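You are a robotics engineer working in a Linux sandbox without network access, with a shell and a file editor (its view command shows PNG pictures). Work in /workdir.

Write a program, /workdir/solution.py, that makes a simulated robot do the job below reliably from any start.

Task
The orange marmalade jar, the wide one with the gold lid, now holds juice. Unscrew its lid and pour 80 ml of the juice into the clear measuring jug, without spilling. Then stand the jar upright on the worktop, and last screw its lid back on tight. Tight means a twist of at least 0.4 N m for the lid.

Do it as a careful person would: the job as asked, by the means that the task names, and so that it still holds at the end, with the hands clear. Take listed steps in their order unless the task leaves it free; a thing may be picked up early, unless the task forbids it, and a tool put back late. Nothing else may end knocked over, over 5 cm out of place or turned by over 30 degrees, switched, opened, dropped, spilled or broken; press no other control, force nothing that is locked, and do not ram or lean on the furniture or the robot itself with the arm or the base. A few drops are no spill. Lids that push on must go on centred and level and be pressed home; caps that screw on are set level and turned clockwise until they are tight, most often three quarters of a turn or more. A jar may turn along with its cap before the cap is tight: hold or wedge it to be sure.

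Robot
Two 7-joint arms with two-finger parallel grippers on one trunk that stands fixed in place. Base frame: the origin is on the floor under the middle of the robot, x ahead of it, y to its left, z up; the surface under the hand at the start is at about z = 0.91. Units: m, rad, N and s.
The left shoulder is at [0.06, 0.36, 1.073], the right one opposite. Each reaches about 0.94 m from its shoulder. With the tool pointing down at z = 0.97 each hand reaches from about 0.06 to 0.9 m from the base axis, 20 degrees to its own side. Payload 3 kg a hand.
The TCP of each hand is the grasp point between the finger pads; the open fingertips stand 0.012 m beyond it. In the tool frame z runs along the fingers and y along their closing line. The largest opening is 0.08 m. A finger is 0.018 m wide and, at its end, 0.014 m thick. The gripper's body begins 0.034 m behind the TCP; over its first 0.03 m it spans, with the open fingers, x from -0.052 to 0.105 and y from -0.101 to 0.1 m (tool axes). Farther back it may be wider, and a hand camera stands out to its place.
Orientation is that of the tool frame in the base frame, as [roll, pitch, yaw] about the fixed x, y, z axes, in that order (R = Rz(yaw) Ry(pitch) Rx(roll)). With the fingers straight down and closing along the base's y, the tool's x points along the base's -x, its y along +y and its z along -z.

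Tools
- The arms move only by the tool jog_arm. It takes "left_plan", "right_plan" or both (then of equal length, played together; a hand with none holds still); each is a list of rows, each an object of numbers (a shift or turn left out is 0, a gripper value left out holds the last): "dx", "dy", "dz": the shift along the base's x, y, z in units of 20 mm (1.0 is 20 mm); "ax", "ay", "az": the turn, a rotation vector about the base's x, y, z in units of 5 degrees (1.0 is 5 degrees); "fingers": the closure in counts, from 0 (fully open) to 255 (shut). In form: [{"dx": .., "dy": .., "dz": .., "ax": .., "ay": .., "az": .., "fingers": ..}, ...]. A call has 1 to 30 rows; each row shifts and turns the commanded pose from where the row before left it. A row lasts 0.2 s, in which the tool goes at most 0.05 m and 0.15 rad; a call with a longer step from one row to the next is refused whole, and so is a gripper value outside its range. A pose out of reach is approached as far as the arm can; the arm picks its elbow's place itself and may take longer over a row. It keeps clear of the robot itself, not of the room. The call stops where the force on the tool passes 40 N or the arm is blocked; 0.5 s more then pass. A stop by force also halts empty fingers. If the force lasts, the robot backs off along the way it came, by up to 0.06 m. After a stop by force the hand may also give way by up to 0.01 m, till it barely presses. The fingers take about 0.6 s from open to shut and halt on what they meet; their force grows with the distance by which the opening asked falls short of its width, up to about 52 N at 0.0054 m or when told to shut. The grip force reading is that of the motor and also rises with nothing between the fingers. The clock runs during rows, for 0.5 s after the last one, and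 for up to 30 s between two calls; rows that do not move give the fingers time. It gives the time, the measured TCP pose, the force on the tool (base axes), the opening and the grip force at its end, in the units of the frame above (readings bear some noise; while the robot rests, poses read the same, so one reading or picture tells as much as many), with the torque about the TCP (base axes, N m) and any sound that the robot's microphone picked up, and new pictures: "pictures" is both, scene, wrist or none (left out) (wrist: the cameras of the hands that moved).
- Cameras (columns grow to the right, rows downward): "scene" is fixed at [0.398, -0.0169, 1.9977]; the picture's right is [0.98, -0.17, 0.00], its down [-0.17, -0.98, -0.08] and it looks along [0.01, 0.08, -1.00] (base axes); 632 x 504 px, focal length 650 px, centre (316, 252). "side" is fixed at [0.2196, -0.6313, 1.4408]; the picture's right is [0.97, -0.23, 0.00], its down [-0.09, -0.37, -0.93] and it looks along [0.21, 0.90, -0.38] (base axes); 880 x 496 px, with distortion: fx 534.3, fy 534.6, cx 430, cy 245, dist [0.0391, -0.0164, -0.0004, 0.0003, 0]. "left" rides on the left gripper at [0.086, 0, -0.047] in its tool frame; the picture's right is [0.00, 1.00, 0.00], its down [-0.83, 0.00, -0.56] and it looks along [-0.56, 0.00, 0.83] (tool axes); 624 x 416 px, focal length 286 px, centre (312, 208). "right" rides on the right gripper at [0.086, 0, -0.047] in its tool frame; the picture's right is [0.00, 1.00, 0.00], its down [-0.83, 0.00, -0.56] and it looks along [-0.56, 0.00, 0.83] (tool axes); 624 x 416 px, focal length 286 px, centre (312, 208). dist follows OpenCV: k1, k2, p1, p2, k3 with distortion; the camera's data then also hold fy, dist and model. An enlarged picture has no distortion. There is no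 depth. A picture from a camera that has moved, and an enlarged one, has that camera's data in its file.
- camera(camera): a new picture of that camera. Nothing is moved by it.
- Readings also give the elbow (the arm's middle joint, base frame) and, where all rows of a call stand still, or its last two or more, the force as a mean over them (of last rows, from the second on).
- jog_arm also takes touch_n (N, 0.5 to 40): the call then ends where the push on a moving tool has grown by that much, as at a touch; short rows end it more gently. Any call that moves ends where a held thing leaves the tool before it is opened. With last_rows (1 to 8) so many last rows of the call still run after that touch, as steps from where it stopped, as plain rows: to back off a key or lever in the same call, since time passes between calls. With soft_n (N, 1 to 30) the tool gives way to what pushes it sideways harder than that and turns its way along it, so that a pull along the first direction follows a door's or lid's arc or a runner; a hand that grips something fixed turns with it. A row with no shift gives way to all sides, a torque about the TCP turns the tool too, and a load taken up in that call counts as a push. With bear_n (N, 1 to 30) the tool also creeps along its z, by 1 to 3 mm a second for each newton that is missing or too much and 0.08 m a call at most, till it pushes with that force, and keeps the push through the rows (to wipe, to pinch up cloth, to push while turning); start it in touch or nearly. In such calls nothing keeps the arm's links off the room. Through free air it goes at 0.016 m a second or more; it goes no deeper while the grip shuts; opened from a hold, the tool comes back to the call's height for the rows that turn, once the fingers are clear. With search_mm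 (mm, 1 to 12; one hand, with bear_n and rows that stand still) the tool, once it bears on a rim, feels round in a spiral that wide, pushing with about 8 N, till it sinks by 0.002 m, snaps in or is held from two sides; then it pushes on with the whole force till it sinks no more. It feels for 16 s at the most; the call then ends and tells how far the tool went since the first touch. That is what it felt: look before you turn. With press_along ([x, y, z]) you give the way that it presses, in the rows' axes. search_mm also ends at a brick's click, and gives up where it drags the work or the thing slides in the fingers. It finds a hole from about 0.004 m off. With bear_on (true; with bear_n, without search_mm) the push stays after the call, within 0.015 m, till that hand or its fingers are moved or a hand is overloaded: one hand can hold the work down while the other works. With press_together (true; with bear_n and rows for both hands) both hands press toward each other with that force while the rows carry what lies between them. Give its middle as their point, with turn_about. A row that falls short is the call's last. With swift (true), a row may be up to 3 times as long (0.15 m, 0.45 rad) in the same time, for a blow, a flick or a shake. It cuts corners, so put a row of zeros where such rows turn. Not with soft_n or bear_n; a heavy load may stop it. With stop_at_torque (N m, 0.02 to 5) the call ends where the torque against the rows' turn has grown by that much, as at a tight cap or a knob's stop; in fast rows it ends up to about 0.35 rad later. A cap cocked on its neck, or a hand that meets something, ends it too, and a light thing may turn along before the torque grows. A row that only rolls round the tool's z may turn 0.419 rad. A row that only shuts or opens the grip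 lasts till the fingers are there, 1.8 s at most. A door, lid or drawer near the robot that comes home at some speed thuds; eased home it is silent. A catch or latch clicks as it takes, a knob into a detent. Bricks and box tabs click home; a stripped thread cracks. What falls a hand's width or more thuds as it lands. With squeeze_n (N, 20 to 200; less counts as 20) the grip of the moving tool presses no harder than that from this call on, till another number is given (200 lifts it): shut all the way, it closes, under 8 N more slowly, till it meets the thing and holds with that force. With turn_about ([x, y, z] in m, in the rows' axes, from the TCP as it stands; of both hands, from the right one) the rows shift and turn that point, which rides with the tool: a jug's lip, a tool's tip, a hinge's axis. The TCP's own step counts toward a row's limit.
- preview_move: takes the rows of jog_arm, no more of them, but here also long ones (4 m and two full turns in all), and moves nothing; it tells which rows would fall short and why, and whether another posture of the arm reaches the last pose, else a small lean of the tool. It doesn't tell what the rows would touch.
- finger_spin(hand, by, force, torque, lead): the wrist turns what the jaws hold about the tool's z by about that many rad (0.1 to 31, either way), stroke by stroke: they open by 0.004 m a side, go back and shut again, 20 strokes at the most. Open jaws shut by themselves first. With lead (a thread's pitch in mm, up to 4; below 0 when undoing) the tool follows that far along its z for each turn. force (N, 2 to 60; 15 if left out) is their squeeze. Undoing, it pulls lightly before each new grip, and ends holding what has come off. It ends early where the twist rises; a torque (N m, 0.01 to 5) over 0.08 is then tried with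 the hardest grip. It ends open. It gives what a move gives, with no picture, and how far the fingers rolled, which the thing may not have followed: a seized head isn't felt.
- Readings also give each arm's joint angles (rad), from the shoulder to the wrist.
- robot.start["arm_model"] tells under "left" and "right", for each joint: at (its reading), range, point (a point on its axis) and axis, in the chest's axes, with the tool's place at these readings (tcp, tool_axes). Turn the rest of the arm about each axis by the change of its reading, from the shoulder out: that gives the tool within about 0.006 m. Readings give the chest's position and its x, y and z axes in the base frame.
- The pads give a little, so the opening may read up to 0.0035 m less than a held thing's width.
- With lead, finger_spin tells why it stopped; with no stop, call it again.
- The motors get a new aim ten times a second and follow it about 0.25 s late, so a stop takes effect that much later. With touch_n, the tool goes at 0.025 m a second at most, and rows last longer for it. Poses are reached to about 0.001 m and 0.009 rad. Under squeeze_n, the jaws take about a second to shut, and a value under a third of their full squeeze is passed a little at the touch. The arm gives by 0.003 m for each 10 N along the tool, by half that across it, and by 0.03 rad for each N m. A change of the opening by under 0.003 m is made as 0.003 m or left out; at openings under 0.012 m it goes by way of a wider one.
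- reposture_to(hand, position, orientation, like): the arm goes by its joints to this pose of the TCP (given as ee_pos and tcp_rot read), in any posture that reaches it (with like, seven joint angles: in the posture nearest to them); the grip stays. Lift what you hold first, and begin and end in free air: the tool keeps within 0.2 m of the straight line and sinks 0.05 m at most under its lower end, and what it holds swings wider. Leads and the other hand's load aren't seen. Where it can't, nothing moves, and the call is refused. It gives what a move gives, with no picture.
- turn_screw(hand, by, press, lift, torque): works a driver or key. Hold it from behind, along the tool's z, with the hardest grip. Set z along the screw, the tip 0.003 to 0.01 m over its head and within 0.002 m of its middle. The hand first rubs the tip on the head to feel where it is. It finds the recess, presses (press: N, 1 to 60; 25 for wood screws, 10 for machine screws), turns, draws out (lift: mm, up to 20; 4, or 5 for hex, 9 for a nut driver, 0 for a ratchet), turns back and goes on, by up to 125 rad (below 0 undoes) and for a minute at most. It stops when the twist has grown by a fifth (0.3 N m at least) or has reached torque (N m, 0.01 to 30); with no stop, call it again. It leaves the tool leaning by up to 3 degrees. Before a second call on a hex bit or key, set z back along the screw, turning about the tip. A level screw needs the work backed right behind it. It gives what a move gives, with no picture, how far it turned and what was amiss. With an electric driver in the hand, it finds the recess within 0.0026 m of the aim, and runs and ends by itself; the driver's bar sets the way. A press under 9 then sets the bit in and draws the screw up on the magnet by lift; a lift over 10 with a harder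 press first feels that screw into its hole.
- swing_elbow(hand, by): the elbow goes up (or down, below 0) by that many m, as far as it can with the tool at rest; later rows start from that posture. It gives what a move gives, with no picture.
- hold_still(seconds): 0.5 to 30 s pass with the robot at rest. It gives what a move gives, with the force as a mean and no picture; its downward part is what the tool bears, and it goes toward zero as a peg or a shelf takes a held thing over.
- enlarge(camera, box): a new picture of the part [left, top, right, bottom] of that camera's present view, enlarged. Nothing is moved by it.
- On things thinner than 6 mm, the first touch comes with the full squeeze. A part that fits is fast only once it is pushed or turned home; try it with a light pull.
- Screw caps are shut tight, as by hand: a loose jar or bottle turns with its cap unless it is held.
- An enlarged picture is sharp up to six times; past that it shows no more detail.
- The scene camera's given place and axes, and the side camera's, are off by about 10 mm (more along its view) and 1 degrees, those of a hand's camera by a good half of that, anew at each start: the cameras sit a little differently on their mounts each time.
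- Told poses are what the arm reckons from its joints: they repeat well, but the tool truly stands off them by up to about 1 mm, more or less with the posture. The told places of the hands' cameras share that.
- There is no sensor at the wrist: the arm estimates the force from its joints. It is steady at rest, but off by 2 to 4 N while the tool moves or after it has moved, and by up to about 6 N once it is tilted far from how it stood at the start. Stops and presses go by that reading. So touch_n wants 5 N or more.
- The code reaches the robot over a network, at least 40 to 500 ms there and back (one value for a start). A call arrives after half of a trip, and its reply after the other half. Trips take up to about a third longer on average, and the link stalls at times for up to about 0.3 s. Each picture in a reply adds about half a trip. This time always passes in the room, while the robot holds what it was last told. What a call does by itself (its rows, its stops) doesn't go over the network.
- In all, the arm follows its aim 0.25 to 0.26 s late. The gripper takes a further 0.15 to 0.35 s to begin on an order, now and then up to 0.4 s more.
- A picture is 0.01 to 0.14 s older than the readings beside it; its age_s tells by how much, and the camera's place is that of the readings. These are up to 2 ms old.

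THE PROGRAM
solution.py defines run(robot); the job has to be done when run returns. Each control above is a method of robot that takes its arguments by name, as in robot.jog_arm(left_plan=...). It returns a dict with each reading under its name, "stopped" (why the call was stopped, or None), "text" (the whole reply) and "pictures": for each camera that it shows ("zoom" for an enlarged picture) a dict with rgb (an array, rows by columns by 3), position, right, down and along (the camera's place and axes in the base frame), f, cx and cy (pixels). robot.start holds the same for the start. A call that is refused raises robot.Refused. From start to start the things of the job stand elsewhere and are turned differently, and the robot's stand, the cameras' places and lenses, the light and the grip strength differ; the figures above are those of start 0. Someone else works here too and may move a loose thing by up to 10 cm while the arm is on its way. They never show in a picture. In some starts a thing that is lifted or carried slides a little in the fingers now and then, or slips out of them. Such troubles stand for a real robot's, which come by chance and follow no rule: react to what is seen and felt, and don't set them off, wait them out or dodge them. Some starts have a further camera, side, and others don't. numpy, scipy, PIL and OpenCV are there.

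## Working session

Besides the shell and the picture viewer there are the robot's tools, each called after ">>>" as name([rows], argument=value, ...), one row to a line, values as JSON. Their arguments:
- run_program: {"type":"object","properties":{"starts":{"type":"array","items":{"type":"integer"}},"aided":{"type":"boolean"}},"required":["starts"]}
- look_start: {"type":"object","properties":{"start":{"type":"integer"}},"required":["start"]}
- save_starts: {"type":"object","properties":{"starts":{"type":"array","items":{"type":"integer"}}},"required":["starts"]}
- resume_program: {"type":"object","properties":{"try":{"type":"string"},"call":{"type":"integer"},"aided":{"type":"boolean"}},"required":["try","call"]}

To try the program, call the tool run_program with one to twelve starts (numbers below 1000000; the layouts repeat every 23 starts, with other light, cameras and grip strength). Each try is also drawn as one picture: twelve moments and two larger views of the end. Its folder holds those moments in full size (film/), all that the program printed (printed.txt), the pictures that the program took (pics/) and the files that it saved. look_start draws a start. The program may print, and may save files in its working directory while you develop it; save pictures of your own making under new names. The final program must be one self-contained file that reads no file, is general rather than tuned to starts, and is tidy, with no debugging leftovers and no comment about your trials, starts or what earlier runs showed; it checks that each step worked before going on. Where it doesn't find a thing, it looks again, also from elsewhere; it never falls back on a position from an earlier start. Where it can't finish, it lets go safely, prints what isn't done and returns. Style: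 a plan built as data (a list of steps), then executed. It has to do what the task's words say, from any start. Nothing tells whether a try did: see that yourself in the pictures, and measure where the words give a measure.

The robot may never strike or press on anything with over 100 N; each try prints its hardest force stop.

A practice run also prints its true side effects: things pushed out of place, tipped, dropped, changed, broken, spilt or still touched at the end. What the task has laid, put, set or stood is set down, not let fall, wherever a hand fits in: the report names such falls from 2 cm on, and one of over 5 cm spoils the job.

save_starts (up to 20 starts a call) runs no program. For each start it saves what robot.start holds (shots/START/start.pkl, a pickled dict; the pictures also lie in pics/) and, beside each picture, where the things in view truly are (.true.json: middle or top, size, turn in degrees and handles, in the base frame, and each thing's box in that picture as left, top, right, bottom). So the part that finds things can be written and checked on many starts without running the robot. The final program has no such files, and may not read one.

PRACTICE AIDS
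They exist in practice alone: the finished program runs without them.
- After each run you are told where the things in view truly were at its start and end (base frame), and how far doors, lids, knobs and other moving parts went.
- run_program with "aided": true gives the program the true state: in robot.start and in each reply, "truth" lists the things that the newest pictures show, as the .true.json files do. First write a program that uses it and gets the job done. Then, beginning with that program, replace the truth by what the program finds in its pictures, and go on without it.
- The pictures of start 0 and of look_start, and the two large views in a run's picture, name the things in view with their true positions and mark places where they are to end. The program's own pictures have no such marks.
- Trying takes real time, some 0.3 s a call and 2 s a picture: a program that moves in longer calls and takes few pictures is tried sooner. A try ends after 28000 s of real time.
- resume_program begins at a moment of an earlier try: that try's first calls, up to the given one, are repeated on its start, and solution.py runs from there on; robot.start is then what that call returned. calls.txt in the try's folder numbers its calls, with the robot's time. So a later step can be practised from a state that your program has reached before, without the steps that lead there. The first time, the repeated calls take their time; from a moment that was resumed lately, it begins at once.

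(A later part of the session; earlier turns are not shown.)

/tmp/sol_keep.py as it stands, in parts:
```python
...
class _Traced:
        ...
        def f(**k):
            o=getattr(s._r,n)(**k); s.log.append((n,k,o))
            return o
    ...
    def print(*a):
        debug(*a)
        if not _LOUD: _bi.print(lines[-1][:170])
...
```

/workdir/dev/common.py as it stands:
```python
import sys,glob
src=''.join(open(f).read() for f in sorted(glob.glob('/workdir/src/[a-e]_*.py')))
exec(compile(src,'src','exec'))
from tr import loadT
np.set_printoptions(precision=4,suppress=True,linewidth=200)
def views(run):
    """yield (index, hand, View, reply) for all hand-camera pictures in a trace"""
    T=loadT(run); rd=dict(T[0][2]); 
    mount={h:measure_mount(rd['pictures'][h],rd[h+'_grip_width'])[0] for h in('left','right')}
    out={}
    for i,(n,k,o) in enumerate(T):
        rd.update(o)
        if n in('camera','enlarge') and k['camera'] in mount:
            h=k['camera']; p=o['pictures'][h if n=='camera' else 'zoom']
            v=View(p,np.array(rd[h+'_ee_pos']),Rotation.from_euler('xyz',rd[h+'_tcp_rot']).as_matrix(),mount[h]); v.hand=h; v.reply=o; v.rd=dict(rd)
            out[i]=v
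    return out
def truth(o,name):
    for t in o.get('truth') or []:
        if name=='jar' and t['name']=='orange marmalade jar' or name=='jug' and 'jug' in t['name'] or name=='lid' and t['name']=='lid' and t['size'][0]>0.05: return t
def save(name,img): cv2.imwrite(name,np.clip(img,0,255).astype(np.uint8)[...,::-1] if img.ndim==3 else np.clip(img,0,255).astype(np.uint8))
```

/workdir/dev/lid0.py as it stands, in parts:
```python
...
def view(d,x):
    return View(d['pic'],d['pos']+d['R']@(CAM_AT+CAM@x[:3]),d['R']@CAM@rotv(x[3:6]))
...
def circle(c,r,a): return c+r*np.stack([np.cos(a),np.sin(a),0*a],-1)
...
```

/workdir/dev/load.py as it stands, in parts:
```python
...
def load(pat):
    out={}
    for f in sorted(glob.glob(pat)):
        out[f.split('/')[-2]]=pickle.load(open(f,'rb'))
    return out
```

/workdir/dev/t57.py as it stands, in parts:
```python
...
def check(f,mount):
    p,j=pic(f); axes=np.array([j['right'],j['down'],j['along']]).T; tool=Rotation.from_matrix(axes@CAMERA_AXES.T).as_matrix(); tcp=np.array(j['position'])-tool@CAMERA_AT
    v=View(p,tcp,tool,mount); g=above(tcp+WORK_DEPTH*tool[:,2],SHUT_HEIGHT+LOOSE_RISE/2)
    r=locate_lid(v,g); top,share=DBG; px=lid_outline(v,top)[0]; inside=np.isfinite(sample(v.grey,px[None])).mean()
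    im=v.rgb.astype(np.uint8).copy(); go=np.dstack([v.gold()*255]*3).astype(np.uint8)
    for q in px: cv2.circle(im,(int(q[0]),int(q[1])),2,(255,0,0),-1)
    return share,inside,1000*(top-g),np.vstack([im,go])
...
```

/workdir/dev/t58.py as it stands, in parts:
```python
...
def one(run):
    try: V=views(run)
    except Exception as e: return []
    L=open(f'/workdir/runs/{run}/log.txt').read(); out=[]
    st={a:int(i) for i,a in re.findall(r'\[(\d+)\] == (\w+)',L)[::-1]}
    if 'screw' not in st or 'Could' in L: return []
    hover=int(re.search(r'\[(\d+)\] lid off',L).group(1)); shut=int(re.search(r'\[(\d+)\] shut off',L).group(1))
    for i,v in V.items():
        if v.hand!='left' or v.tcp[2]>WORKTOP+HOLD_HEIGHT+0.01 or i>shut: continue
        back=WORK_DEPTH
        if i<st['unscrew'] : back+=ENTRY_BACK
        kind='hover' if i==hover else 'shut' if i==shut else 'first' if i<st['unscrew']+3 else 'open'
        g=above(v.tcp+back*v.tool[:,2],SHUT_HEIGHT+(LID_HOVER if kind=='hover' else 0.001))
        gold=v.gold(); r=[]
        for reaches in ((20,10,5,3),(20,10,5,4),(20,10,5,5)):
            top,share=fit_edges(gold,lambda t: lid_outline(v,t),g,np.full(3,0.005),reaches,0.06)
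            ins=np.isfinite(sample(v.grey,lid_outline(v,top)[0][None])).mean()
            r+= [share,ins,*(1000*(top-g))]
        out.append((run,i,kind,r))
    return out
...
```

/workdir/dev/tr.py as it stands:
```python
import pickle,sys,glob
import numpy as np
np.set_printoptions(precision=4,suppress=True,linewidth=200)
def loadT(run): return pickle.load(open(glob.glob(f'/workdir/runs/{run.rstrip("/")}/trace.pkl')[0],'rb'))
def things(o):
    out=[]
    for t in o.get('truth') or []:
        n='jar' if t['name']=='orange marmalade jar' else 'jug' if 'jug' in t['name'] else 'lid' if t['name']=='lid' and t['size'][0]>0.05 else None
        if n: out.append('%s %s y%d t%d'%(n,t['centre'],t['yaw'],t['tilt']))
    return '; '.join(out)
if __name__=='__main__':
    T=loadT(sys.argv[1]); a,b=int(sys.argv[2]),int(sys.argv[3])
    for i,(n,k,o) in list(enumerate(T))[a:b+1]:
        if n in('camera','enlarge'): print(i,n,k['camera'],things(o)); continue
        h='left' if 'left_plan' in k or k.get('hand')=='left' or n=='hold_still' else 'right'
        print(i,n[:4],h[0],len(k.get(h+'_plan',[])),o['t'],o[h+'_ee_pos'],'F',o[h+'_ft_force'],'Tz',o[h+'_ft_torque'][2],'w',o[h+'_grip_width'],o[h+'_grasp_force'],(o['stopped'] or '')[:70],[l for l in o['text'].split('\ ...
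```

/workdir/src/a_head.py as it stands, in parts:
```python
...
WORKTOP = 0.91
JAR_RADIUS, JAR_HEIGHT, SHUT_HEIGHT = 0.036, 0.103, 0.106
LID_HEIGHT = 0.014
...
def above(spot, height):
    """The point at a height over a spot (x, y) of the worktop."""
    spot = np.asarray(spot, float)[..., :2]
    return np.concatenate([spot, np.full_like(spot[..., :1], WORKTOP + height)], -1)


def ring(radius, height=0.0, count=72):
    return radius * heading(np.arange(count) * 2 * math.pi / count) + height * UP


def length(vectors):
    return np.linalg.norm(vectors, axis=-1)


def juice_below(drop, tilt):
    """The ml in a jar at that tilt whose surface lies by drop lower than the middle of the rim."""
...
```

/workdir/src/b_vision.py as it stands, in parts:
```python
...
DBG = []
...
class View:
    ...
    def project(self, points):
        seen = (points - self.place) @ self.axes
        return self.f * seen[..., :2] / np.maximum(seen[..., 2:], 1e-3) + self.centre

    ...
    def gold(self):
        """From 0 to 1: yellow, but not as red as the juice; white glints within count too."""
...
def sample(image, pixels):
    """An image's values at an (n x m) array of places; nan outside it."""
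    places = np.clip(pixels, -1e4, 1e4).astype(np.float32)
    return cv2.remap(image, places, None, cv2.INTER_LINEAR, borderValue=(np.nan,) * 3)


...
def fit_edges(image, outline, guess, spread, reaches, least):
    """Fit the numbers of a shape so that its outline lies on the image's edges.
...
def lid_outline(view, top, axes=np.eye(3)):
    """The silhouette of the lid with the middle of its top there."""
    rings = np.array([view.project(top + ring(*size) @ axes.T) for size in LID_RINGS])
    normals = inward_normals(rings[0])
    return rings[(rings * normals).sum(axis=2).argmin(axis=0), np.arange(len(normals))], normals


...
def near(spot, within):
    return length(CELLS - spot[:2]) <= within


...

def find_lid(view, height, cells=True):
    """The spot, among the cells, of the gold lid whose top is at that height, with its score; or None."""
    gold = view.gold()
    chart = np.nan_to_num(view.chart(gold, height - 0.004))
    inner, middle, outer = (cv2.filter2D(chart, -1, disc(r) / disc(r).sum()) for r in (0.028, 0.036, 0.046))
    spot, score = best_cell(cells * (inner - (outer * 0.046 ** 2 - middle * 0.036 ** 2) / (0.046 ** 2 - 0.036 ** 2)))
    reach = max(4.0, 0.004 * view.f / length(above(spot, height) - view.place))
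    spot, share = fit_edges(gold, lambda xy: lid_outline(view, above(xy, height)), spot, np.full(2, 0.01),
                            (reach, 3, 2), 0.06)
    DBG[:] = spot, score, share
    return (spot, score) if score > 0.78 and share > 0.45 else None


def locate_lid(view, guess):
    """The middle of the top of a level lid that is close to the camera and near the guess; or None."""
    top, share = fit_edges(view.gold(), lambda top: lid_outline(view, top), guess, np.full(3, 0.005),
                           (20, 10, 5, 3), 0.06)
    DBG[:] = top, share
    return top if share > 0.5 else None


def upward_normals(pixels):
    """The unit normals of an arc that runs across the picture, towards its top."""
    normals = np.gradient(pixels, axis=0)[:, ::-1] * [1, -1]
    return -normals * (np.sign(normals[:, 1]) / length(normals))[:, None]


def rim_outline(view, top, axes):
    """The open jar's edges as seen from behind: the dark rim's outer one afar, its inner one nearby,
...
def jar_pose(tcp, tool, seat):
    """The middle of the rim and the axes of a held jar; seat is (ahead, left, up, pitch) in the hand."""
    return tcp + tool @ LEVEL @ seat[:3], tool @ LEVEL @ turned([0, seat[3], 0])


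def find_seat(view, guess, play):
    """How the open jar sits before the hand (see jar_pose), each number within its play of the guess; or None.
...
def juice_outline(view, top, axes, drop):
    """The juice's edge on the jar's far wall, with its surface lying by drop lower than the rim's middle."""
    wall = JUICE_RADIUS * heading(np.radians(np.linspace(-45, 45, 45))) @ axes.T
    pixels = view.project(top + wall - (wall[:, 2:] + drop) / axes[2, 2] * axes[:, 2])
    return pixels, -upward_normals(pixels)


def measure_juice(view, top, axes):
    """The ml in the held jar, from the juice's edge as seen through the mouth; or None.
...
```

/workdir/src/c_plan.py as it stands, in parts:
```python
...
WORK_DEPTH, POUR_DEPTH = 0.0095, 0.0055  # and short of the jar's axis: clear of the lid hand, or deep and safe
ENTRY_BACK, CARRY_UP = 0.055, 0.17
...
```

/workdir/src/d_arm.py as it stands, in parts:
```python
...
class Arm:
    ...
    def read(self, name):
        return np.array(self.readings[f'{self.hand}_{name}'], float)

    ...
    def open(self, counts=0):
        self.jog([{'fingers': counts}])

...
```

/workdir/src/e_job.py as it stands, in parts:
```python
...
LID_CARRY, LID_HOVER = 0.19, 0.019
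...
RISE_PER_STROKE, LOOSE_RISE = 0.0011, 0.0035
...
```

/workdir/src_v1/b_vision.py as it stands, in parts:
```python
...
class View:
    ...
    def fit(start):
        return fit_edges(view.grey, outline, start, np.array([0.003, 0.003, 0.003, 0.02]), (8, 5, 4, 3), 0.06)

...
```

```bash
cd /workdir/dev; cat > t59.py <<'E'
from common import *
import re,pickle
from multiprocessing import Pool
R=pickle.load(open('/tmp/t58.pkl','rb'))
def one(run):
    V=views(run); out=[]
    for r,i,kind,x in R:
        if r!=run: continue
        v=V[i]; L=open(f'/workdir/runs/{run}/log.txt').read(); un=int(re.search(r'\[(\d+)\] == unscrew',L).group(1))
        g=above(v.tcp+(WORK_DEPTH+ENTRY_BACK*(i<un))*v.tool[:,2],SHUT_HEIGHT+(LID_HOVER if kind=='hover' else 0.001))
        top=g+np.array(x[7:10])/1000; gold=v.gold()
        face=v.project(top+np.array([ring(rr) for rr in (0.008,0.014,0.02,0.025)]))
        fill=np.nan_to_num(sample(gold,face)).mean()
        im=v.rgb.astype(np.uint8).copy()
        for q in lid_outline(v,top)[0]: cv2.circle(im,(int(np.clip(q[0],-99,999)),int(np.clip(q[1],-99,999))),2,(255,0,0),-1)
        out.append((run,i,kind,x[5],x[0],fill,np.array(x[7:10]),cv2.resize(np.vstack([im,np.dstack([gold*255]*3).astype(np.uint8)]),None,fx=.4,fy=.4,interpolation=cv2.INTER_AREA)))
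    return out
with Pool(2) as P: O=sum(P.map(one,sorted({r[0] for r in R})),[])
neg=sorted([o for o in O if o[2]=='open'],key=lambda o:-o[3]); pos=sorted([o for o in O if o[2]!='open'],key=lambda o:o[3])
for o in neg[:7]+pos[:7]: print(o[:3],np.round(o[3:6],2),o[6].round(1))
print('fill neg',np.sort([o[5] for o in neg])[-8:].round(2),'pos',np.sort([o[5] for o in pos])[:8].round(2))
cv2.imwrite('/tmp/m.png',np.vstack([np.hstack([o[7] for o in s[:7]]) for s in(neg,pos)])[:,:,::-1])
E
python3 t59.py
```

```text
('043_start94', 85, 'open') [0.56 0.51 0.06] [ 4.7  1.3 -9.2]
('038_start1009', 77, 'open') [0.54 0.51 0.05] [ 4.3  0.5 -5.9]
('043_start94', 79, 'open') [0.54 0.49 0.05] [ 2.6  0.4 -6.1]
('038_start1009', 80, 'open') [0.51 0.5  0.05] [ 3.9  0.3 -5.8]
('043_start94', 82, 'open') [0.49 0.47 0.07] [ 2.4  0.5 -5.8]
('038_start1009', 128, 'open') [0.46 0.42 0.05] [ 4.   0.3 -5.7]
('042_start73', 86, 'open') [0.46 0.4  0.05] [  6.   -1.7 -10.5]
('042_start79', 150, 'hover') [0.46 0.35 0.95] [-0.7 -0.2  2.2]
('042_start80', 133, 'hover') [0.6  0.56 0.96] [-0.6 -0.6  0.9]
('039_start53', 175, 'shut') [0.62 0.57 1.  ] [ 0.8 -0.3 -0.8]
('043_start95', 128, 'hover') [0.62 0.56 0.96] [ 3.2  0.3 -0.3]
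('038_start1002', 142, 'hover') [0.67 0.64 0.97] [2.1 0.3 0.6]
('041_start71', 37, 'first') [0.68 0.64 1.  ] [-1.1 -0.4  0. ]
('039_start53', 35, 'first') [0.69 0.64 1.  ] [ 0.5 -0.3 -0.5]
fill neg [0.14 0.14 0.14 0.14 0.14 0.15 0.17 0.22] pos [0.95 0.95 0.95 0.95 0.95 0.95 0.95 0.96]
```

View /tmp/m.png

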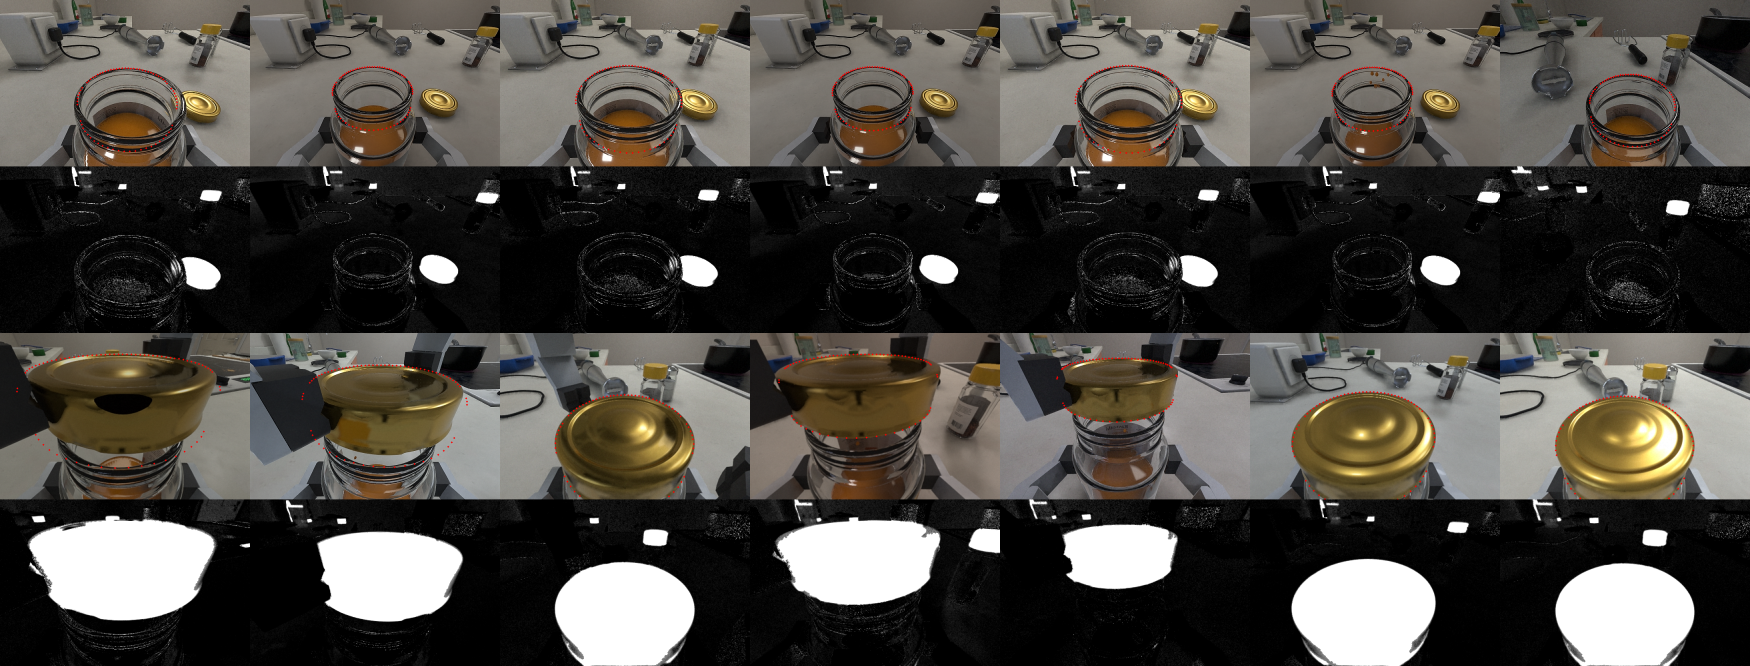

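```bash
cd /workdir/dev; cat > t60.py <<'E'
from common import *
import re,pickle
from multiprocessing import Pool
R=pickle.load(open('/tmp/t58.pkl','rb'))
S=[(20,10,5,3),(40,20,10,5,4),(40,30,20,10,5,4),(30,30,20,10,5,4)]
def one(run):
    V=views(run); out=[]; rng=np.random.default_rng(1)
    for r,i,kind,x in R:
        if r!=run or kind=='open': continue
        v=V[i]; L=open(f'/workdir/runs/{run}/log.txt').read(); un=int(re.search(r'\[(\d+)\] == unscrew',L).group(1))
        g=above(v.tcp+(WORK_DEPTH+ENTRY_BACK*(i<un))*v.tool[:,2],SHUT_HEIGHT+(LID_HOVER if kind=='hover' else 0.001))
        gold=v.gold(); fits=[]
        for _ in range(6):
            g2=g+rng.uniform(-1,1,3)*[.004,.004,.003]
            fits.append([np.r_[fit_edges(gold,lambda t: lid_outline(v,t),g2,np.full(3,0.005),s,0.06)] for s in S])
        F=np.array(fits); best=F.reshape(-1,4)[F[:,1:,3].reshape(-1).argmax()//3*4+F[:,1:,3].reshape(-1).argmax()%3+1]
        out.append((run,i,kind,1000*length(F[...,:3]-best[:3]),F[...,3]))
    return out
with Pool(2) as P: O=sum(P.map(one,sorted({r[0] for r in R})),[])
for kind in('first','hover','shut'):
    E=np.vstack([o[3] for o in O if o[2]==kind]); H=np.vstack([o[4] for o in O if o[2]==kind])
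    print(kind,len(E),'err>1mm',(E>1).sum(0),'max',E.max(0).round(1),'share<.5',(H<=.5).sum(0),'min',H.min(0).round(2),'bad accepted',((E>1)&(H>.5)).sum(0))
print([(o[0],o[2],o[3].max(0).round(1)) for o in O if o[3][:,1:].max()>1])
E
time python3 t60.py
```

```text
first 648 err>1mm [4 1 1 0] max [3.1 1.7 3.  0.1] share<.5 [2 0 1 0] min [0.4  0.56 0.47 0.68] bad accepted [2 1 0 0]
hover 324 err>1mm [48  5  3  7] max [7.9 7.1 6.9 7.2] share<.5 [25  3  3  4] min [0.28 0.25 0.32 0.31] bad accepted [23  2  0  3]
shut 324 err>1mm [3 1 0 0] max [3.3 2.  0.1 0.1] share<.5 [1 0 0 0] min [0.43 0.61 0.62 0.64] bad accepted [2 1 0 0]
[('039_start53', 'first', array([1.7, 1.7, 3. , 0. ])), ('039_start53', 'shut', array([3.3, 2. , 0. , 0. ])), ('041_start60', 'hover', array([6.3, 0. , 0. , 3.1])), ('042_start79', 'hover', array([7.2, 7.1, 6.9, 7.2])), ('042_start80', 'hover', array([7.6, 3.9, 0.1, 7.2])), ('043_start95', 'hover', array([7.6, 3.4, 0.7, 1.8]))]
real	1m38.601s
user	3m4.250s
sys	0m5.214s
```

```bash
cd /workdir; python3 - <<'E'
p='/workdir/src/b_vision.py'
s=open(p).read()
a=s.index("    top, share = fit_edges(view.gold(), lambda top: lid_outline(view, top)"); b=s.index("def upward_normals")
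s=s[:a]+'''    gold = view.gold()
    top, share = fit_edges(gold, lambda top: lid_outline(view, top), guess, np.full(3, 0.005),
                           (40, 30, 20, 10, 5, 4), 0.06)
    face = np.nan_to_num(sample(gold, view.project(top + np.array([ring(0.01), ring(0.02)])))).mean()
    DBG[:] = top, share, face
    return top if share > 0.5 and face > 0.6 and length(top - guess) < 0.03 else None


'''+s[b:]
open(p,'w').write(s)
E
cd dev; cat > t61.py <<'E'
from common import *
import re,pickle
from multiprocessing import Pool
R=pickle.load(open('/tmp/t58.pkl','rb'))
def one(run):
    V=views(run); out=[]
    for r,i,kind,x in R:
        if r!=run: continue
        v=V[i]; L=open(f'/workdir/runs/{run}/log.txt').read(); un=int(re.search(r'\[(\d+)\] == unscrew',L).group(1))
        g=above(v.tcp+(WORK_DEPTH+ENTRY_BACK*(i<un))*v.tool[:,2],SHUT_HEIGHT+(LID_HOVER if kind=='hover' else 0.001))
        t=locate_lid(v,g); out.append((kind,t is not None,DBG[1],DBG[2],1000*length(DBG[0]-g),*(1000*(DBG[0]-g)-x[2:5])))
    return out
with Pool(2) as P: O=sum(P.map(one,sorted({r[0] for r in R})),[])
for kind in('first','hover','shut','open'):
    A=np.array([o[1:] for o in O if o[0]==kind],float); print(kind,len(A),int(A[:,0].sum()),'min',A[:,1:4].min(0).round(2),'max',A[:,1:4].max(0).round(2),'shift',np.median(A[:,4:],axis=0).round(2))
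E
python3 t61.py; sed -i 's/top,share=DBG;/top,share=DBG[:2];/' t57.py; python3 t57.py | awk '{printf "%s %s; ",$1,$2}'
```

```text
first 108 108 min [0.68 0.98 0.14] max [1.   1.   4.31] shift [-0.02  0.    0.03]
hover 54 54 min [0.64 0.95 1.18] max [0.92 1.   4.39] shift [-0.01 -0.01  0.02]
shut 54 54 min [0.64 1.   0.17] max [0.97 1.   2.93] shift [-0.02 -0.    0.04]
open 270 0 min [0. 0. 0.] max [ 0.62  0.25 37.85] shift [ 4.06 -0.8  -1.54]
[-0.0005 -0.0042; 205 0.6388888888888888; 211 0.6805555555555556; 300 0.4027777777777778; 044_start200 0.83; 044_start201 0.92; 044_start202 0.82; 044_start203 0.97; 044_start204 0.74; 044_start205 0.72; 044_start206 0.71; 044_start207 0.9; 044_start208 0.79; 044_start209 0.88; 044_start210 0.9; 044_start211 0.0; 045_start212 0.9; 045_start213 1.0; 045_start214 0.93; 045_start215 0.79; 045_start216 0.88; 045_start217 0.82; 045_start218 0.4; 045_start219 0.82; 045_start220 0.82; 045_start221 0.9; 045_start222 0.79; 045_start223 0.83; 
```

```bash
cd /workdir; python3 - <<'E'
p='/workdir/src/b_vision.py'
s=open(p).read()
old='''    top, share = fit_edges(gold, lambda top: lid_outline(view, top), guess, np.full(3, 0.005),
                           (40, 30, 20, 10, 5, 4), 0.06)
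'''
new='''    fits = [fit_edges(gold, lambda top: lid_outline(view, top), guess, np.full(3, 0.005), (*first, 10, 5, 4), 0.06)
            for first in ((10,), (20,), (40, 30, 20))]
    top, share = max(fits, key=lambda fit: fit[1])
'''
assert old in s
open(p,'w').write(s.replace(old,new))
E
cd dev; python3 t61.py; python3 t57.py | awk '{printf "%s %s; ",$1,$2}'; echo; cat > t62.py <<'E'
from common import *
import re,pickle,time
from multiprocessing import Pool
R=pickle.load(open('/tmp/t58.pkl','rb'))
def one(run):
    V=views(run); out=[]; rng=np.random.default_rng(1)
    for r,i,kind,x in R:
        if r!=run or kind=='open': continue
        v=V[i]; L=open(f'/workdir/runs/{run}/log.txt').read(); un=int(re.search(r'\[(\d+)\] == unscrew',L).group(1))
        g=above(v.tcp+(WORK_DEPTH+ENTRY_BACK*(i<un))*v.tool[:,2],SHUT_HEIGHT+(LID_HOVER if kind=='hover' else 0.001))
        t0=time.process_time(); ref=locate_lid(v,g); dt=time.process_time()-t0
        for _ in range(5):
            t=locate_lid(v,g+rng.uniform(-1,1,3)*[.004,.004,.003]); out.append((kind,t is None,0 if t is None else 1000*length(t-ref),DBG[1],dt))
    return out
with Pool(2) as P: O=sum(P.map(one,sorted({r[0] for r in R})),[])
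for kind in('first','hover','shut'):
    A=np.array([o[1:] for o in O if o[0]==kind],float); print(kind,len(A),'rejected',int(A[:,0].sum()),'bad',(A[:,1]>1).sum(),A[:,1].max().round(2),'min share',np.sort(A[:,2])[:4].round(2),'s',A[:,3].mean().round(2))
E
python3 t62.py
```

```text
first 108 108 min [0.68 0.98 0.14] max [1.   1.   4.31] shift [-0.02  0.    0.03]
hover 54 54 min [0.64 0.95 1.16] max [0.92 1.   4.39] shift [-0.01 -0.01  0.01]
shut 54 54 min [0.64 1.   0.17] max [0.97 1.   2.94] shift [-0.02 -0.    0.05]
open 270 0 min [0. 0. 0.] max [ 0.62  0.25 36.7 ] shift [ 1.26 -0.03 -0.11]
[-0.0005 -0.0042; 205 0.6666666666666666; 211 0.6805555555555556; 300 0.6388888888888888; 044_start200 0.83; 044_start201 0.92; 044_start202 0.83; 044_start203 0.99; 044_start204 0.75; 044_start205 0.72; 044_start206 0.71; 044_start207 0.9; 044_start208 0.81; 044_start209 0.88; 044_start210 0.9; 044_start211 0.0; 045_start212 0.9; 045_start213 1.0; 045_start214 0.94; 045_start215 0.79; 045_start216 0.9; 045_start217 0.82; 045_start218 0.64; 045_start219 0.82; 045_start220 0.82; 045_start221 0.9; 045_start222 0.79; 045_start223 0.85; 
first 540 rejected 0 bad 1 2.51 min share [0.56 0.68 0.69 0.69] s 0.09
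hover 270 rejected 2 bad 0 0.67 min share [0.39 0.4  0.58 0.62] s 0.11
shut 270 rejected 0 bad 0 0.07 min share [0.62 0.64 0.64 0.64] s 0.1
```

```bash
cd /workdir/dev; cat > t63.py <<'E'
from common import *
import re,pickle
from multiprocessing import Pool
def one(run):
    V=views(run); out=[]; L=open(f'/workdir/runs/{run}/log.txt').read()
    if 'Giving' in L: return []
    items=[(int(i),np.array(s.split(),float),'open') for i,s in re.findall(r'\[(\d+)\] open jar \[.*?\] \[(.*?)\]',L)]+[(int(i),np.array(s.split(),float)/1000,'seat') for i,s in re.findall(r'\[(\d+)\] seat \[(.*?)\]',L)]
    for i,seat,kind in items:
        v=V[i]; s=find_seat(v,seat,(0.002,0,0.002,0)); share=DBG[1]
        px=rim_outline(v,*jar_pose(v.tcp,v.tool,seat))[0]; ins=np.isfinite(sample(v.grey,px[None])).mean()
        im=None
        if share<0.72:
            im=v.rgb.astype(np.uint8).copy()
            for q in px: cv2.circle(im,(int(q[0]),int(q[1])),1,(0,255,0),-1)
            im=im[120:,100:524]
        out.append((run,i,kind,share,ins,im))
    return out
runs=[f.split('/')[-2] for p in ('038','039','041','042','043') for f in sorted(glob.glob(f'/workdir/runs/{p}_*/log.txt'))]
with Pool(2) as P: O=sorted(sum(P.map(one,runs),[]),key=lambda o:o[3])
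print(len(O))
for o in O[:16]: print(o[:3],np.round(o[3:5],2))
ims=[o[5] for o in O[:8]]
cv2.imwrite('/tmp/m.png',np.vstack([np.hstack(ims[:4]),np.hstack(ims[4:])])[:,:,::-1])
E
python3 t63.py
```

```text
530
('041_start70', 94, 'open') [0.61 1.  ]
('043_start89', 31, 'open') [0.62 1.  ]
('038_start1062', 29, 'open') [0.67 1.  ]
('038_start1002', 29, 'open') [0.69 1.  ]
('038_start1062', 92, 'open') [0.71 1.  ]
('043_start95', 116, 'seat') [0.74 1.  ]
('043_start92', 67, 'open') [0.78 1.  ]
('043_start90', 126, 'open') [0.78 1.  ]
('043_start95', 68, 'open') [0.78 1.  ]
('039_start59', 77, 'seat') [0.79 1.  ]
('039_start59', 113, 'seat') [0.79 1.  ]
('043_start86', 139, 'seat') [0.79 1.  ]
('043_start92', 70, 'seat') [0.79 1.  ]
('038_start1034', 117, 'seat') [0.8 1. ]
('038_start1056', 153, 'open') [0.8 1. ]
('039_start51', 95, 'seat') [0.8 1. ]Traceback (most recent call last):
  File "/workdir/dev/t63.py", line 23, in <module>
    cv2.imwrite('/tmp/m.png',np.vstack([np.hstack(ims[:4]),np.hstack(ims[4:])])[:,:,::-1])
                                                           ~~~~~~~~~^^^^^^^^^
    return _nx.concatenate(arrs, 1, dtype=dtype, casting=casting)
           ~~~~~~~~~~~~~~~^^^^^^^^^^^^^^^^^^^^^^^^^^^^^^^^^^^^^^^
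ValueError: all the input arrays must have same number of dimensions, but the array at index 0 has 3 dimension(s) and the array at index 1 has 1 dimension(s)
```

View /tmp/m.png

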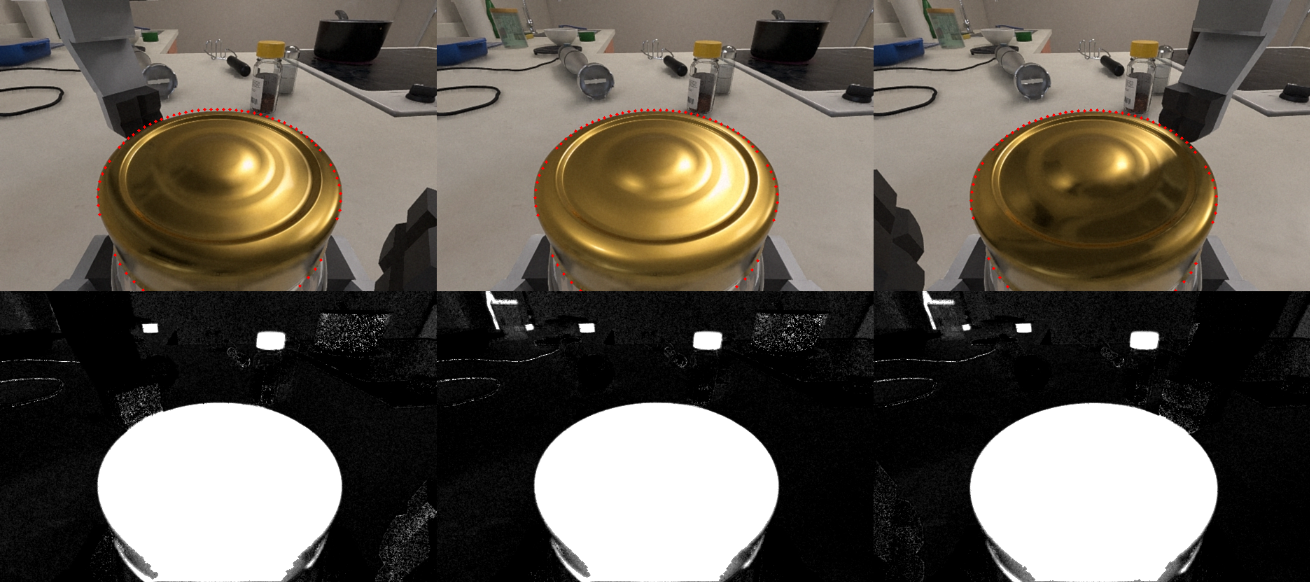

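```bash
cd /workdir/dev; cat > t64.py <<'E'
from common import *
import re,pickle
from multiprocessing import Pool
def one(run):
    V=views(run); L=open(f'/workdir/runs/{run}/log.txt').read()
    h=int(re.search(r'\[(\d+)\] == hold',L).group(1)); out=[]
    idx=[i for i in V if i>h and V[i].hand=='left'][:3]
    last=V[idx[2]]; jar=locate_lid(last,above(last.tcp+(WORK_DEPTH+ENTRY_BACK)*last.tool[:,2],SHUT_HEIGHT))[:2]
    for k,i in enumerate(idx[:2]):
        v=V[i]; f=find_lid(v,SHUT_HEIGHT,near(jar,0.015)); spot,score,share=DBG
        px=lid_outline(v,above(jar,SHUT_HEIGHT))[0]; ins=np.isfinite(sample(v.grey,px[None])).mean()
        im=v.rgb.astype(np.uint8).copy()
        for q in px: cv2.circle(im,(int(q[0]),int(q[1])),1,(255,0,0),-1)
        out.append((run,k,i,score,share,ins,1000*length(spot-jar),cv2.resize(np.vstack([im,np.dstack([v.gold()*255]*3).astype(np.uint8)]),None,fx=.5,fy=.5,interpolation=cv2.INTER_AREA)))
    return out
runs=[f.split('/')[-2] for p in ('038','039','041','042','043') for f in sorted(glob.glob(f'/workdir/runs/{p}_*/log.txt'))]
with Pool(2) as P: O=sum(P.map(one,runs),[])
for k in(0,1):
    S=sorted([o for o in O if o[1]==k],key=lambda o:o[3])
    for o in S[:8]: print(o[:3],np.round(o[3:7],2))
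    print(np.median([o[3:7] for o in S],axis=0), 'min share',min(o[4] for o in S),'max err',max(o[6] for o in S))
S=sorted(O,key=lambda o:o[3])
cv2.imwrite('/tmp/m.png',np.hstack([o[7] for o in S[:5]])[:,:,::-1])
E
python3 t64.py
```

```text
('038_start1034', 0, 27) [0.98 0.93 1.   1.16]
('038_start1009', 0, 27) [0.98 0.71 1.   3.44]
('041_start67', 0, 29) [0.98 0.85 1.   1.43]
('038_start1044', 0, 12) [0.99 0.86 1.   3.73]
('038_start1002', 0, 27) [0.99 0.68 1.   5.63]
('042_start79', 0, 29) [0.99 0.56 0.79 4.06]
('039_start57', 0, 27) [0.99 0.92 1.   0.81]
('042_start74', 0, 29) [0.99 0.79 1.   2.75]
[0.9971 0.8264 1.     1.4778] min share 0.5555555555555556 max err 5.630203802901959
('041_start62', 1, 16) [0.97 0.6  1.   1.86]
('041_start67', 1, 31) [0.97 0.6  1.   1.54]
('042_start79', 1, 31) [0.97 0.51 1.   2.09]
('039_start57', 1, 29) [0.97 0.88 1.   0.61]
('043_start88', 1, 31) [0.98 0.79 1.   0.88]
('043_start89', 1, 31) [0.98 0.44 1.   2.02]
('038_start1072', 1, 29) [0.98 0.6  1.   0.92]
('038_start1009', 1, 29) [0.98 0.46 1.   1.72]
[0.9933 0.6806 1.     1.0489] min share 0.4305555555555556 max err 4.697442150040946
```

View /tmp/m.png

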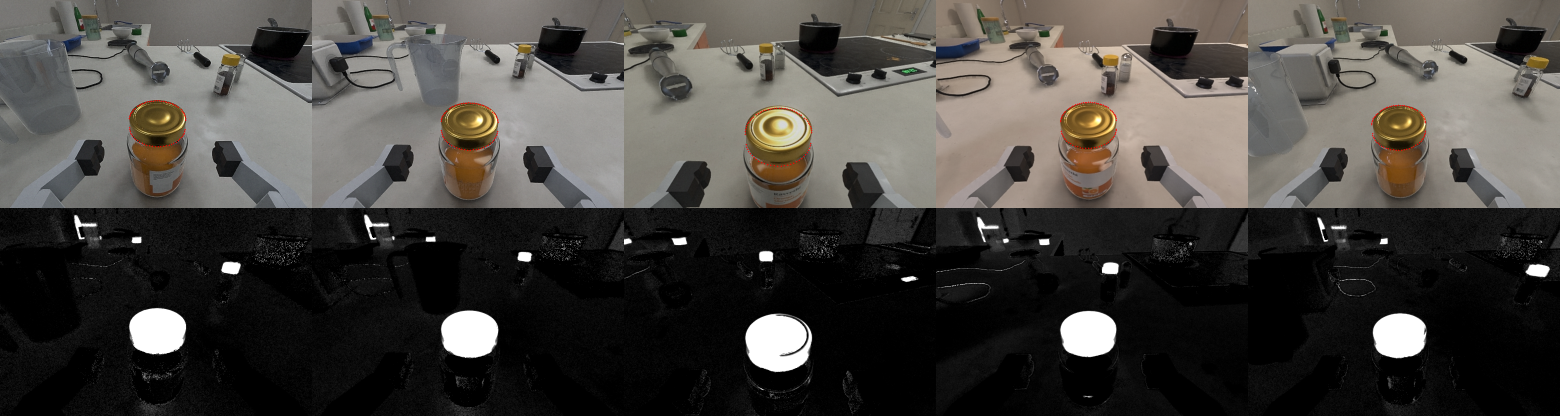

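```bash
cd /workdir; python3 - <<'E'
p='/workdir/src/b_vision.py'
s=open(p).read()
old="                            (reach, 3, 2), 0.06)"
assert s.count(old)==1
open(p,'w').write(s.replace(old,"                            (reach, 0.75 * reach, 0.5 * reach), 0.06)"))
E
cd dev; cat > t65.py <<'E'
from common import *
import re,pickle
from multiprocessing import Pool
a=src.index('def find_lid'); b=src.index('def locate_lid')
exec(src[a:b].replace('def find_lid','def find_old').replace('(reach, 0.75 * reach, 0.5 * reach)','(reach, 3, 2)'))
def one(run):
    V=views(run); L=open(f'/workdir/runs/{run}/log.txt').read(); out=[]
    if 'Could' in L: return []
    st={a:int(i) for i,a in re.findall(r'\[(\d+)\] == (\w+)',L)[::-1]}
    hover=int(re.search(r'\[(\d+)\] lid off',L).group(1)); first=[i for i in V if i>st['hold'] and V[i].hand=='left'][:2]
    for i,v in V.items():
        if v.hand=='right' and st['make']<i<=st['take'] and v.tcp[2]<WORKTOP+0.27:
            h=LID_HEIGHT if st['screw']<i<hover else SHUT_HEIGHT+LOOSE_RISE*(i>hover); cells=near(v.tcp,0.03); kind='R%.2f %s'%(round((v.tcp[2]-WORKTOP-h)*10+.1)/10,'loose' if h==LID_HEIGHT else 'placed' if i>hover else 'shut')
        elif i in first: h=SHUT_HEIGHT; cells=near(v.tcp+(WORK_DEPTH+ENTRY_BACK)*v.tool[:,2],0.015); kind='L%d'%first.index(i)
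        else: continue
        find_old(v,h,cells); o=list(DBG); find_lid(v,h,cells); out.append((kind,o[1],o[2],DBG[2],1000*length(o[0]-DBG[0])))
    return out
runs=[f.split('/')[-2] for p in ('038','039','041','042','043') for f in sorted(glob.glob(f'/workdir/runs/{p}_*/log.txt'))]
with Pool(2) as P: O=sum(P.map(one,runs),[])
for kind in sorted({o[0] for o in O}):
    A=np.array([o[1:] for o in O if o[0]==kind]); print(kind,len(A),'score',np.sort(A[:,0])[:3].round(2),'old',np.sort(A[:,1])[:3].round(2),'new',np.sort(A[:,2])[:3].round(2),'shift',np.median(A[:,3]).round(2),A[:,3].max().round(2))
E
python3 t65.py
```

```text
L0 54 score [0.98 0.98 0.98] old [0.56 0.61 0.64] new [0.56 0.65 0.68] shift 0.05 0.29
L1 54 score [0.97 0.97 0.97] old [0.43 0.44 0.46] new [0.71 0.75 0.81] shift 0.12 0.54
R0.00 loose 27 score [0.97 0.98 0.98] old [0.81 0.86 0.86] new [0.93 0.93 0.94] shift 0.04 0.14
R0.00 placed 29 score [0.98 0.98 0.98] old [0.57 0.61 0.67] new [0.92 0.93 0.93] shift 0.05 0.22
R0.00 shut 45 score [0.97 0.99 0.99] old [0.75 0.76 0.81] new [0.92 0.92 0.93] shift 0.04 0.15
R0.10 loose 54 score [0.95 0.96 0.97] old [0.81 0.81 0.82] new [0.85 0.86 0.88] shift 0.05 0.17
R0.10 placed 25 score [0.97 0.98 0.98] old [0.62 0.64 0.71] new [0.92 0.93 0.93] shift 0.06 0.27
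R0.10 shut 140 score [0.97 0.97 0.97] old [0.74 0.74 0.75] new [0.81 0.82 0.85] shift 0.04 0.21
R0.20 loose 27 score [0.96 0.96 0.97] old [0.83 0.83 0.85] new [0.83 0.86 0.88] shift 0.03 0.09
R0.20 shut 49 score [0.97 0.97 0.98] old [0.72 0.74 0.76] new [0.83 0.85 0.85] shift 0.04 0.16
```

```bash
cd /workdir/runs; python3 - <<'E'
import glob,re,numpy as np
first=[];later=[];g=[];sv=[]
for p in('038','039','041','042','043'):
  for f in sorted(glob.glob(p+'_*/log.txt')):
    L=open(f).read(); run=f.split('/')[0]; prev=''
    for l in L.split('\n'):
        m=re.search(r'\] jug \[.*?\] (\S+) (\S+)',l)
        if m: (later if 'still' in prev else first).append((float(m.group(1)),float(m.group(2)),run))
        m=re.search(r'\[(\d+)\] gauge (\S+) \S+ (\S+)',l)
        if m: g.append((float(m.group(3)),m.group(2),run,m.group(1)))
        m=re.search(r'survey .*\] (\S+) (\S+)$',l)
        if m: sv.append((round(float(m.group(1))/float(m.group(2)),2),run))
        prev=l
print('first',sorted(first)[:8]); print('ratio',sorted((round(a/b,2),r) for a,b,r in first)[:4]); print('later',sorted(later)[:8]); print('ratio',sorted((round(a/b,2),r) for a,b,r in later)[:4]); print('gauge',sorted(g)[:14]); print('survey',sorted(sv)[:6])
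E
```

```text
first [(0.3847, 0.3847, '041_start62'), (0.4207, 0.4207, '043_start85'), (0.4293, 0.4293, '041_start65'), (0.4521, 0.4521, '043_start94'), (0.4562, 0.4562, '038_start1051'), (0.4678, 0.4678, '039_start42'), (0.4707, 0.4707, '038_start42'), (0.4904, 0.4904, '038_start1062')]
ratio [(1.0, '038_start1002'), (1.0, '038_start1009'), (1.0, '038_start1016'), (1.0, '038_start1034')]
later [(0.1862, 0.2053, '039_start42'), (0.1878, 0.2379, '041_start65'), (0.2135, 0.2135, '038_start42'), (0.2287, 0.2287, '038_start42'), (0.2329, 0.2329, '038_start42'), (0.2592, 0.2592, '041_start62'), (0.2767, 0.2767, '042_start78'), (0.2884, 0.2884, '038_start42')]
ratio [(0.79, '041_start65'), (0.91, '039_start42'), (1.0, '038_start1002'), (1.0, '038_start1002')]
gauge [(0.5111, 'None', '038_start1044', '97'), (0.5111, 'None', '039_start57', '112'), (0.5333, 'None', '038_start1002', '112'), (0.5333, 'None', '041_start64', '107'), (0.6, 'None', '038_start1044', '100'), (0.6, 'None', '039_start57', '115'), (0.6, 'None', '042_start82', '114'), (0.6222, '49.84', '042_start82', '117'), (0.6222, '67.54', '038_start1044', '103'), (0.6222, '72.17', '043_start89', '106'), (0.6222, '75.59', '042_start72', '100'), (0.6222, '78.58', '038_start1002', '115'), (0.6667, '65.08', '041_start64', '110'), (0.6667, '69.4', '041_start67', '123')]
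survey [(1.87, '039_start55'), (1.95, '042_start78'), (2.18, '039_start57'), (2.18, '042_start80'), (2.27, '043_start94'), (2.3, '038_start1002')]
```

```bash
cd /workdir/dev; cat > t66.py <<'E'
from common import *
import re
cases=[('038_start1044',(97,100,103)),('039_start57',(112,115,118)),('042_start82',(114,117)),('043_start89',(106,)),('042_start72',(100,)),('041_start64',(107,110))]
ims=[]
for run,idx in cases:
    V=views(run); L=open(f'/workdir/runs/{run}/log.txt').read()
    for i in idx:
        v=V[i]; seat=np.array(re.search(r'\[%d\] seat \[(.*?)\]'%i,L).group(1).split(),float)/1000
        top,axes=jar_pose(v.tcp,v.tool,seat); ml=measure_juice(v,top,axes); drop,share=DBG
        px=juice_outline(v,top,axes,drop)[0]; im=v.rgb.astype(np.uint8).copy()
        for q in px: cv2.circle(im,(int(round(q[0])),int(round(q[1]))),1,(0,255,0),-1)
        im=im[196:,132:492].copy(); t=math.degrees(math.acos(axes[2,2])); txt='%s %d t%.0f s%.2f %.1f'%(run[9:],i,t,share,juice_below(drop,math.radians(t))); print(txt,np.isfinite(sample(v.grey,px[None])).mean().round(2))
        cv2.putText(im,txt,(4,14),0,.5,(255,0,0),1); ims.append(im)
cv2.imwrite('/tmp/m.png',cv2.resize(np.vstack([np.hstack(ims[k:k+4]) for k in(0,4,8)])[:,:,::-1],None,fx=1.25,fy=1.25))
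E
python3 t66.py
```

```text
1044 97 t36 s0.51 67.9 1.0
1044 100 t42 s0.60 68.2 1.0
1044 103 t48 s0.62 67.5 1.0
57 112 t41 s0.51 44.7 1.0
57 115 t47 s0.60 44.7 1.0
57 118 t53 s0.73 44.7 1.0
82 114 t40 s0.62 49.5 1.0
82 117 t46 s0.60 49.9 1.0
89 106 t41 s0.62 72.1 1.0
72 100 t33 s0.62 75.4 1.0
64 107 t36 s0.53 66.4 1.0
64 110 t42 s0.67 65.0 1.0
```

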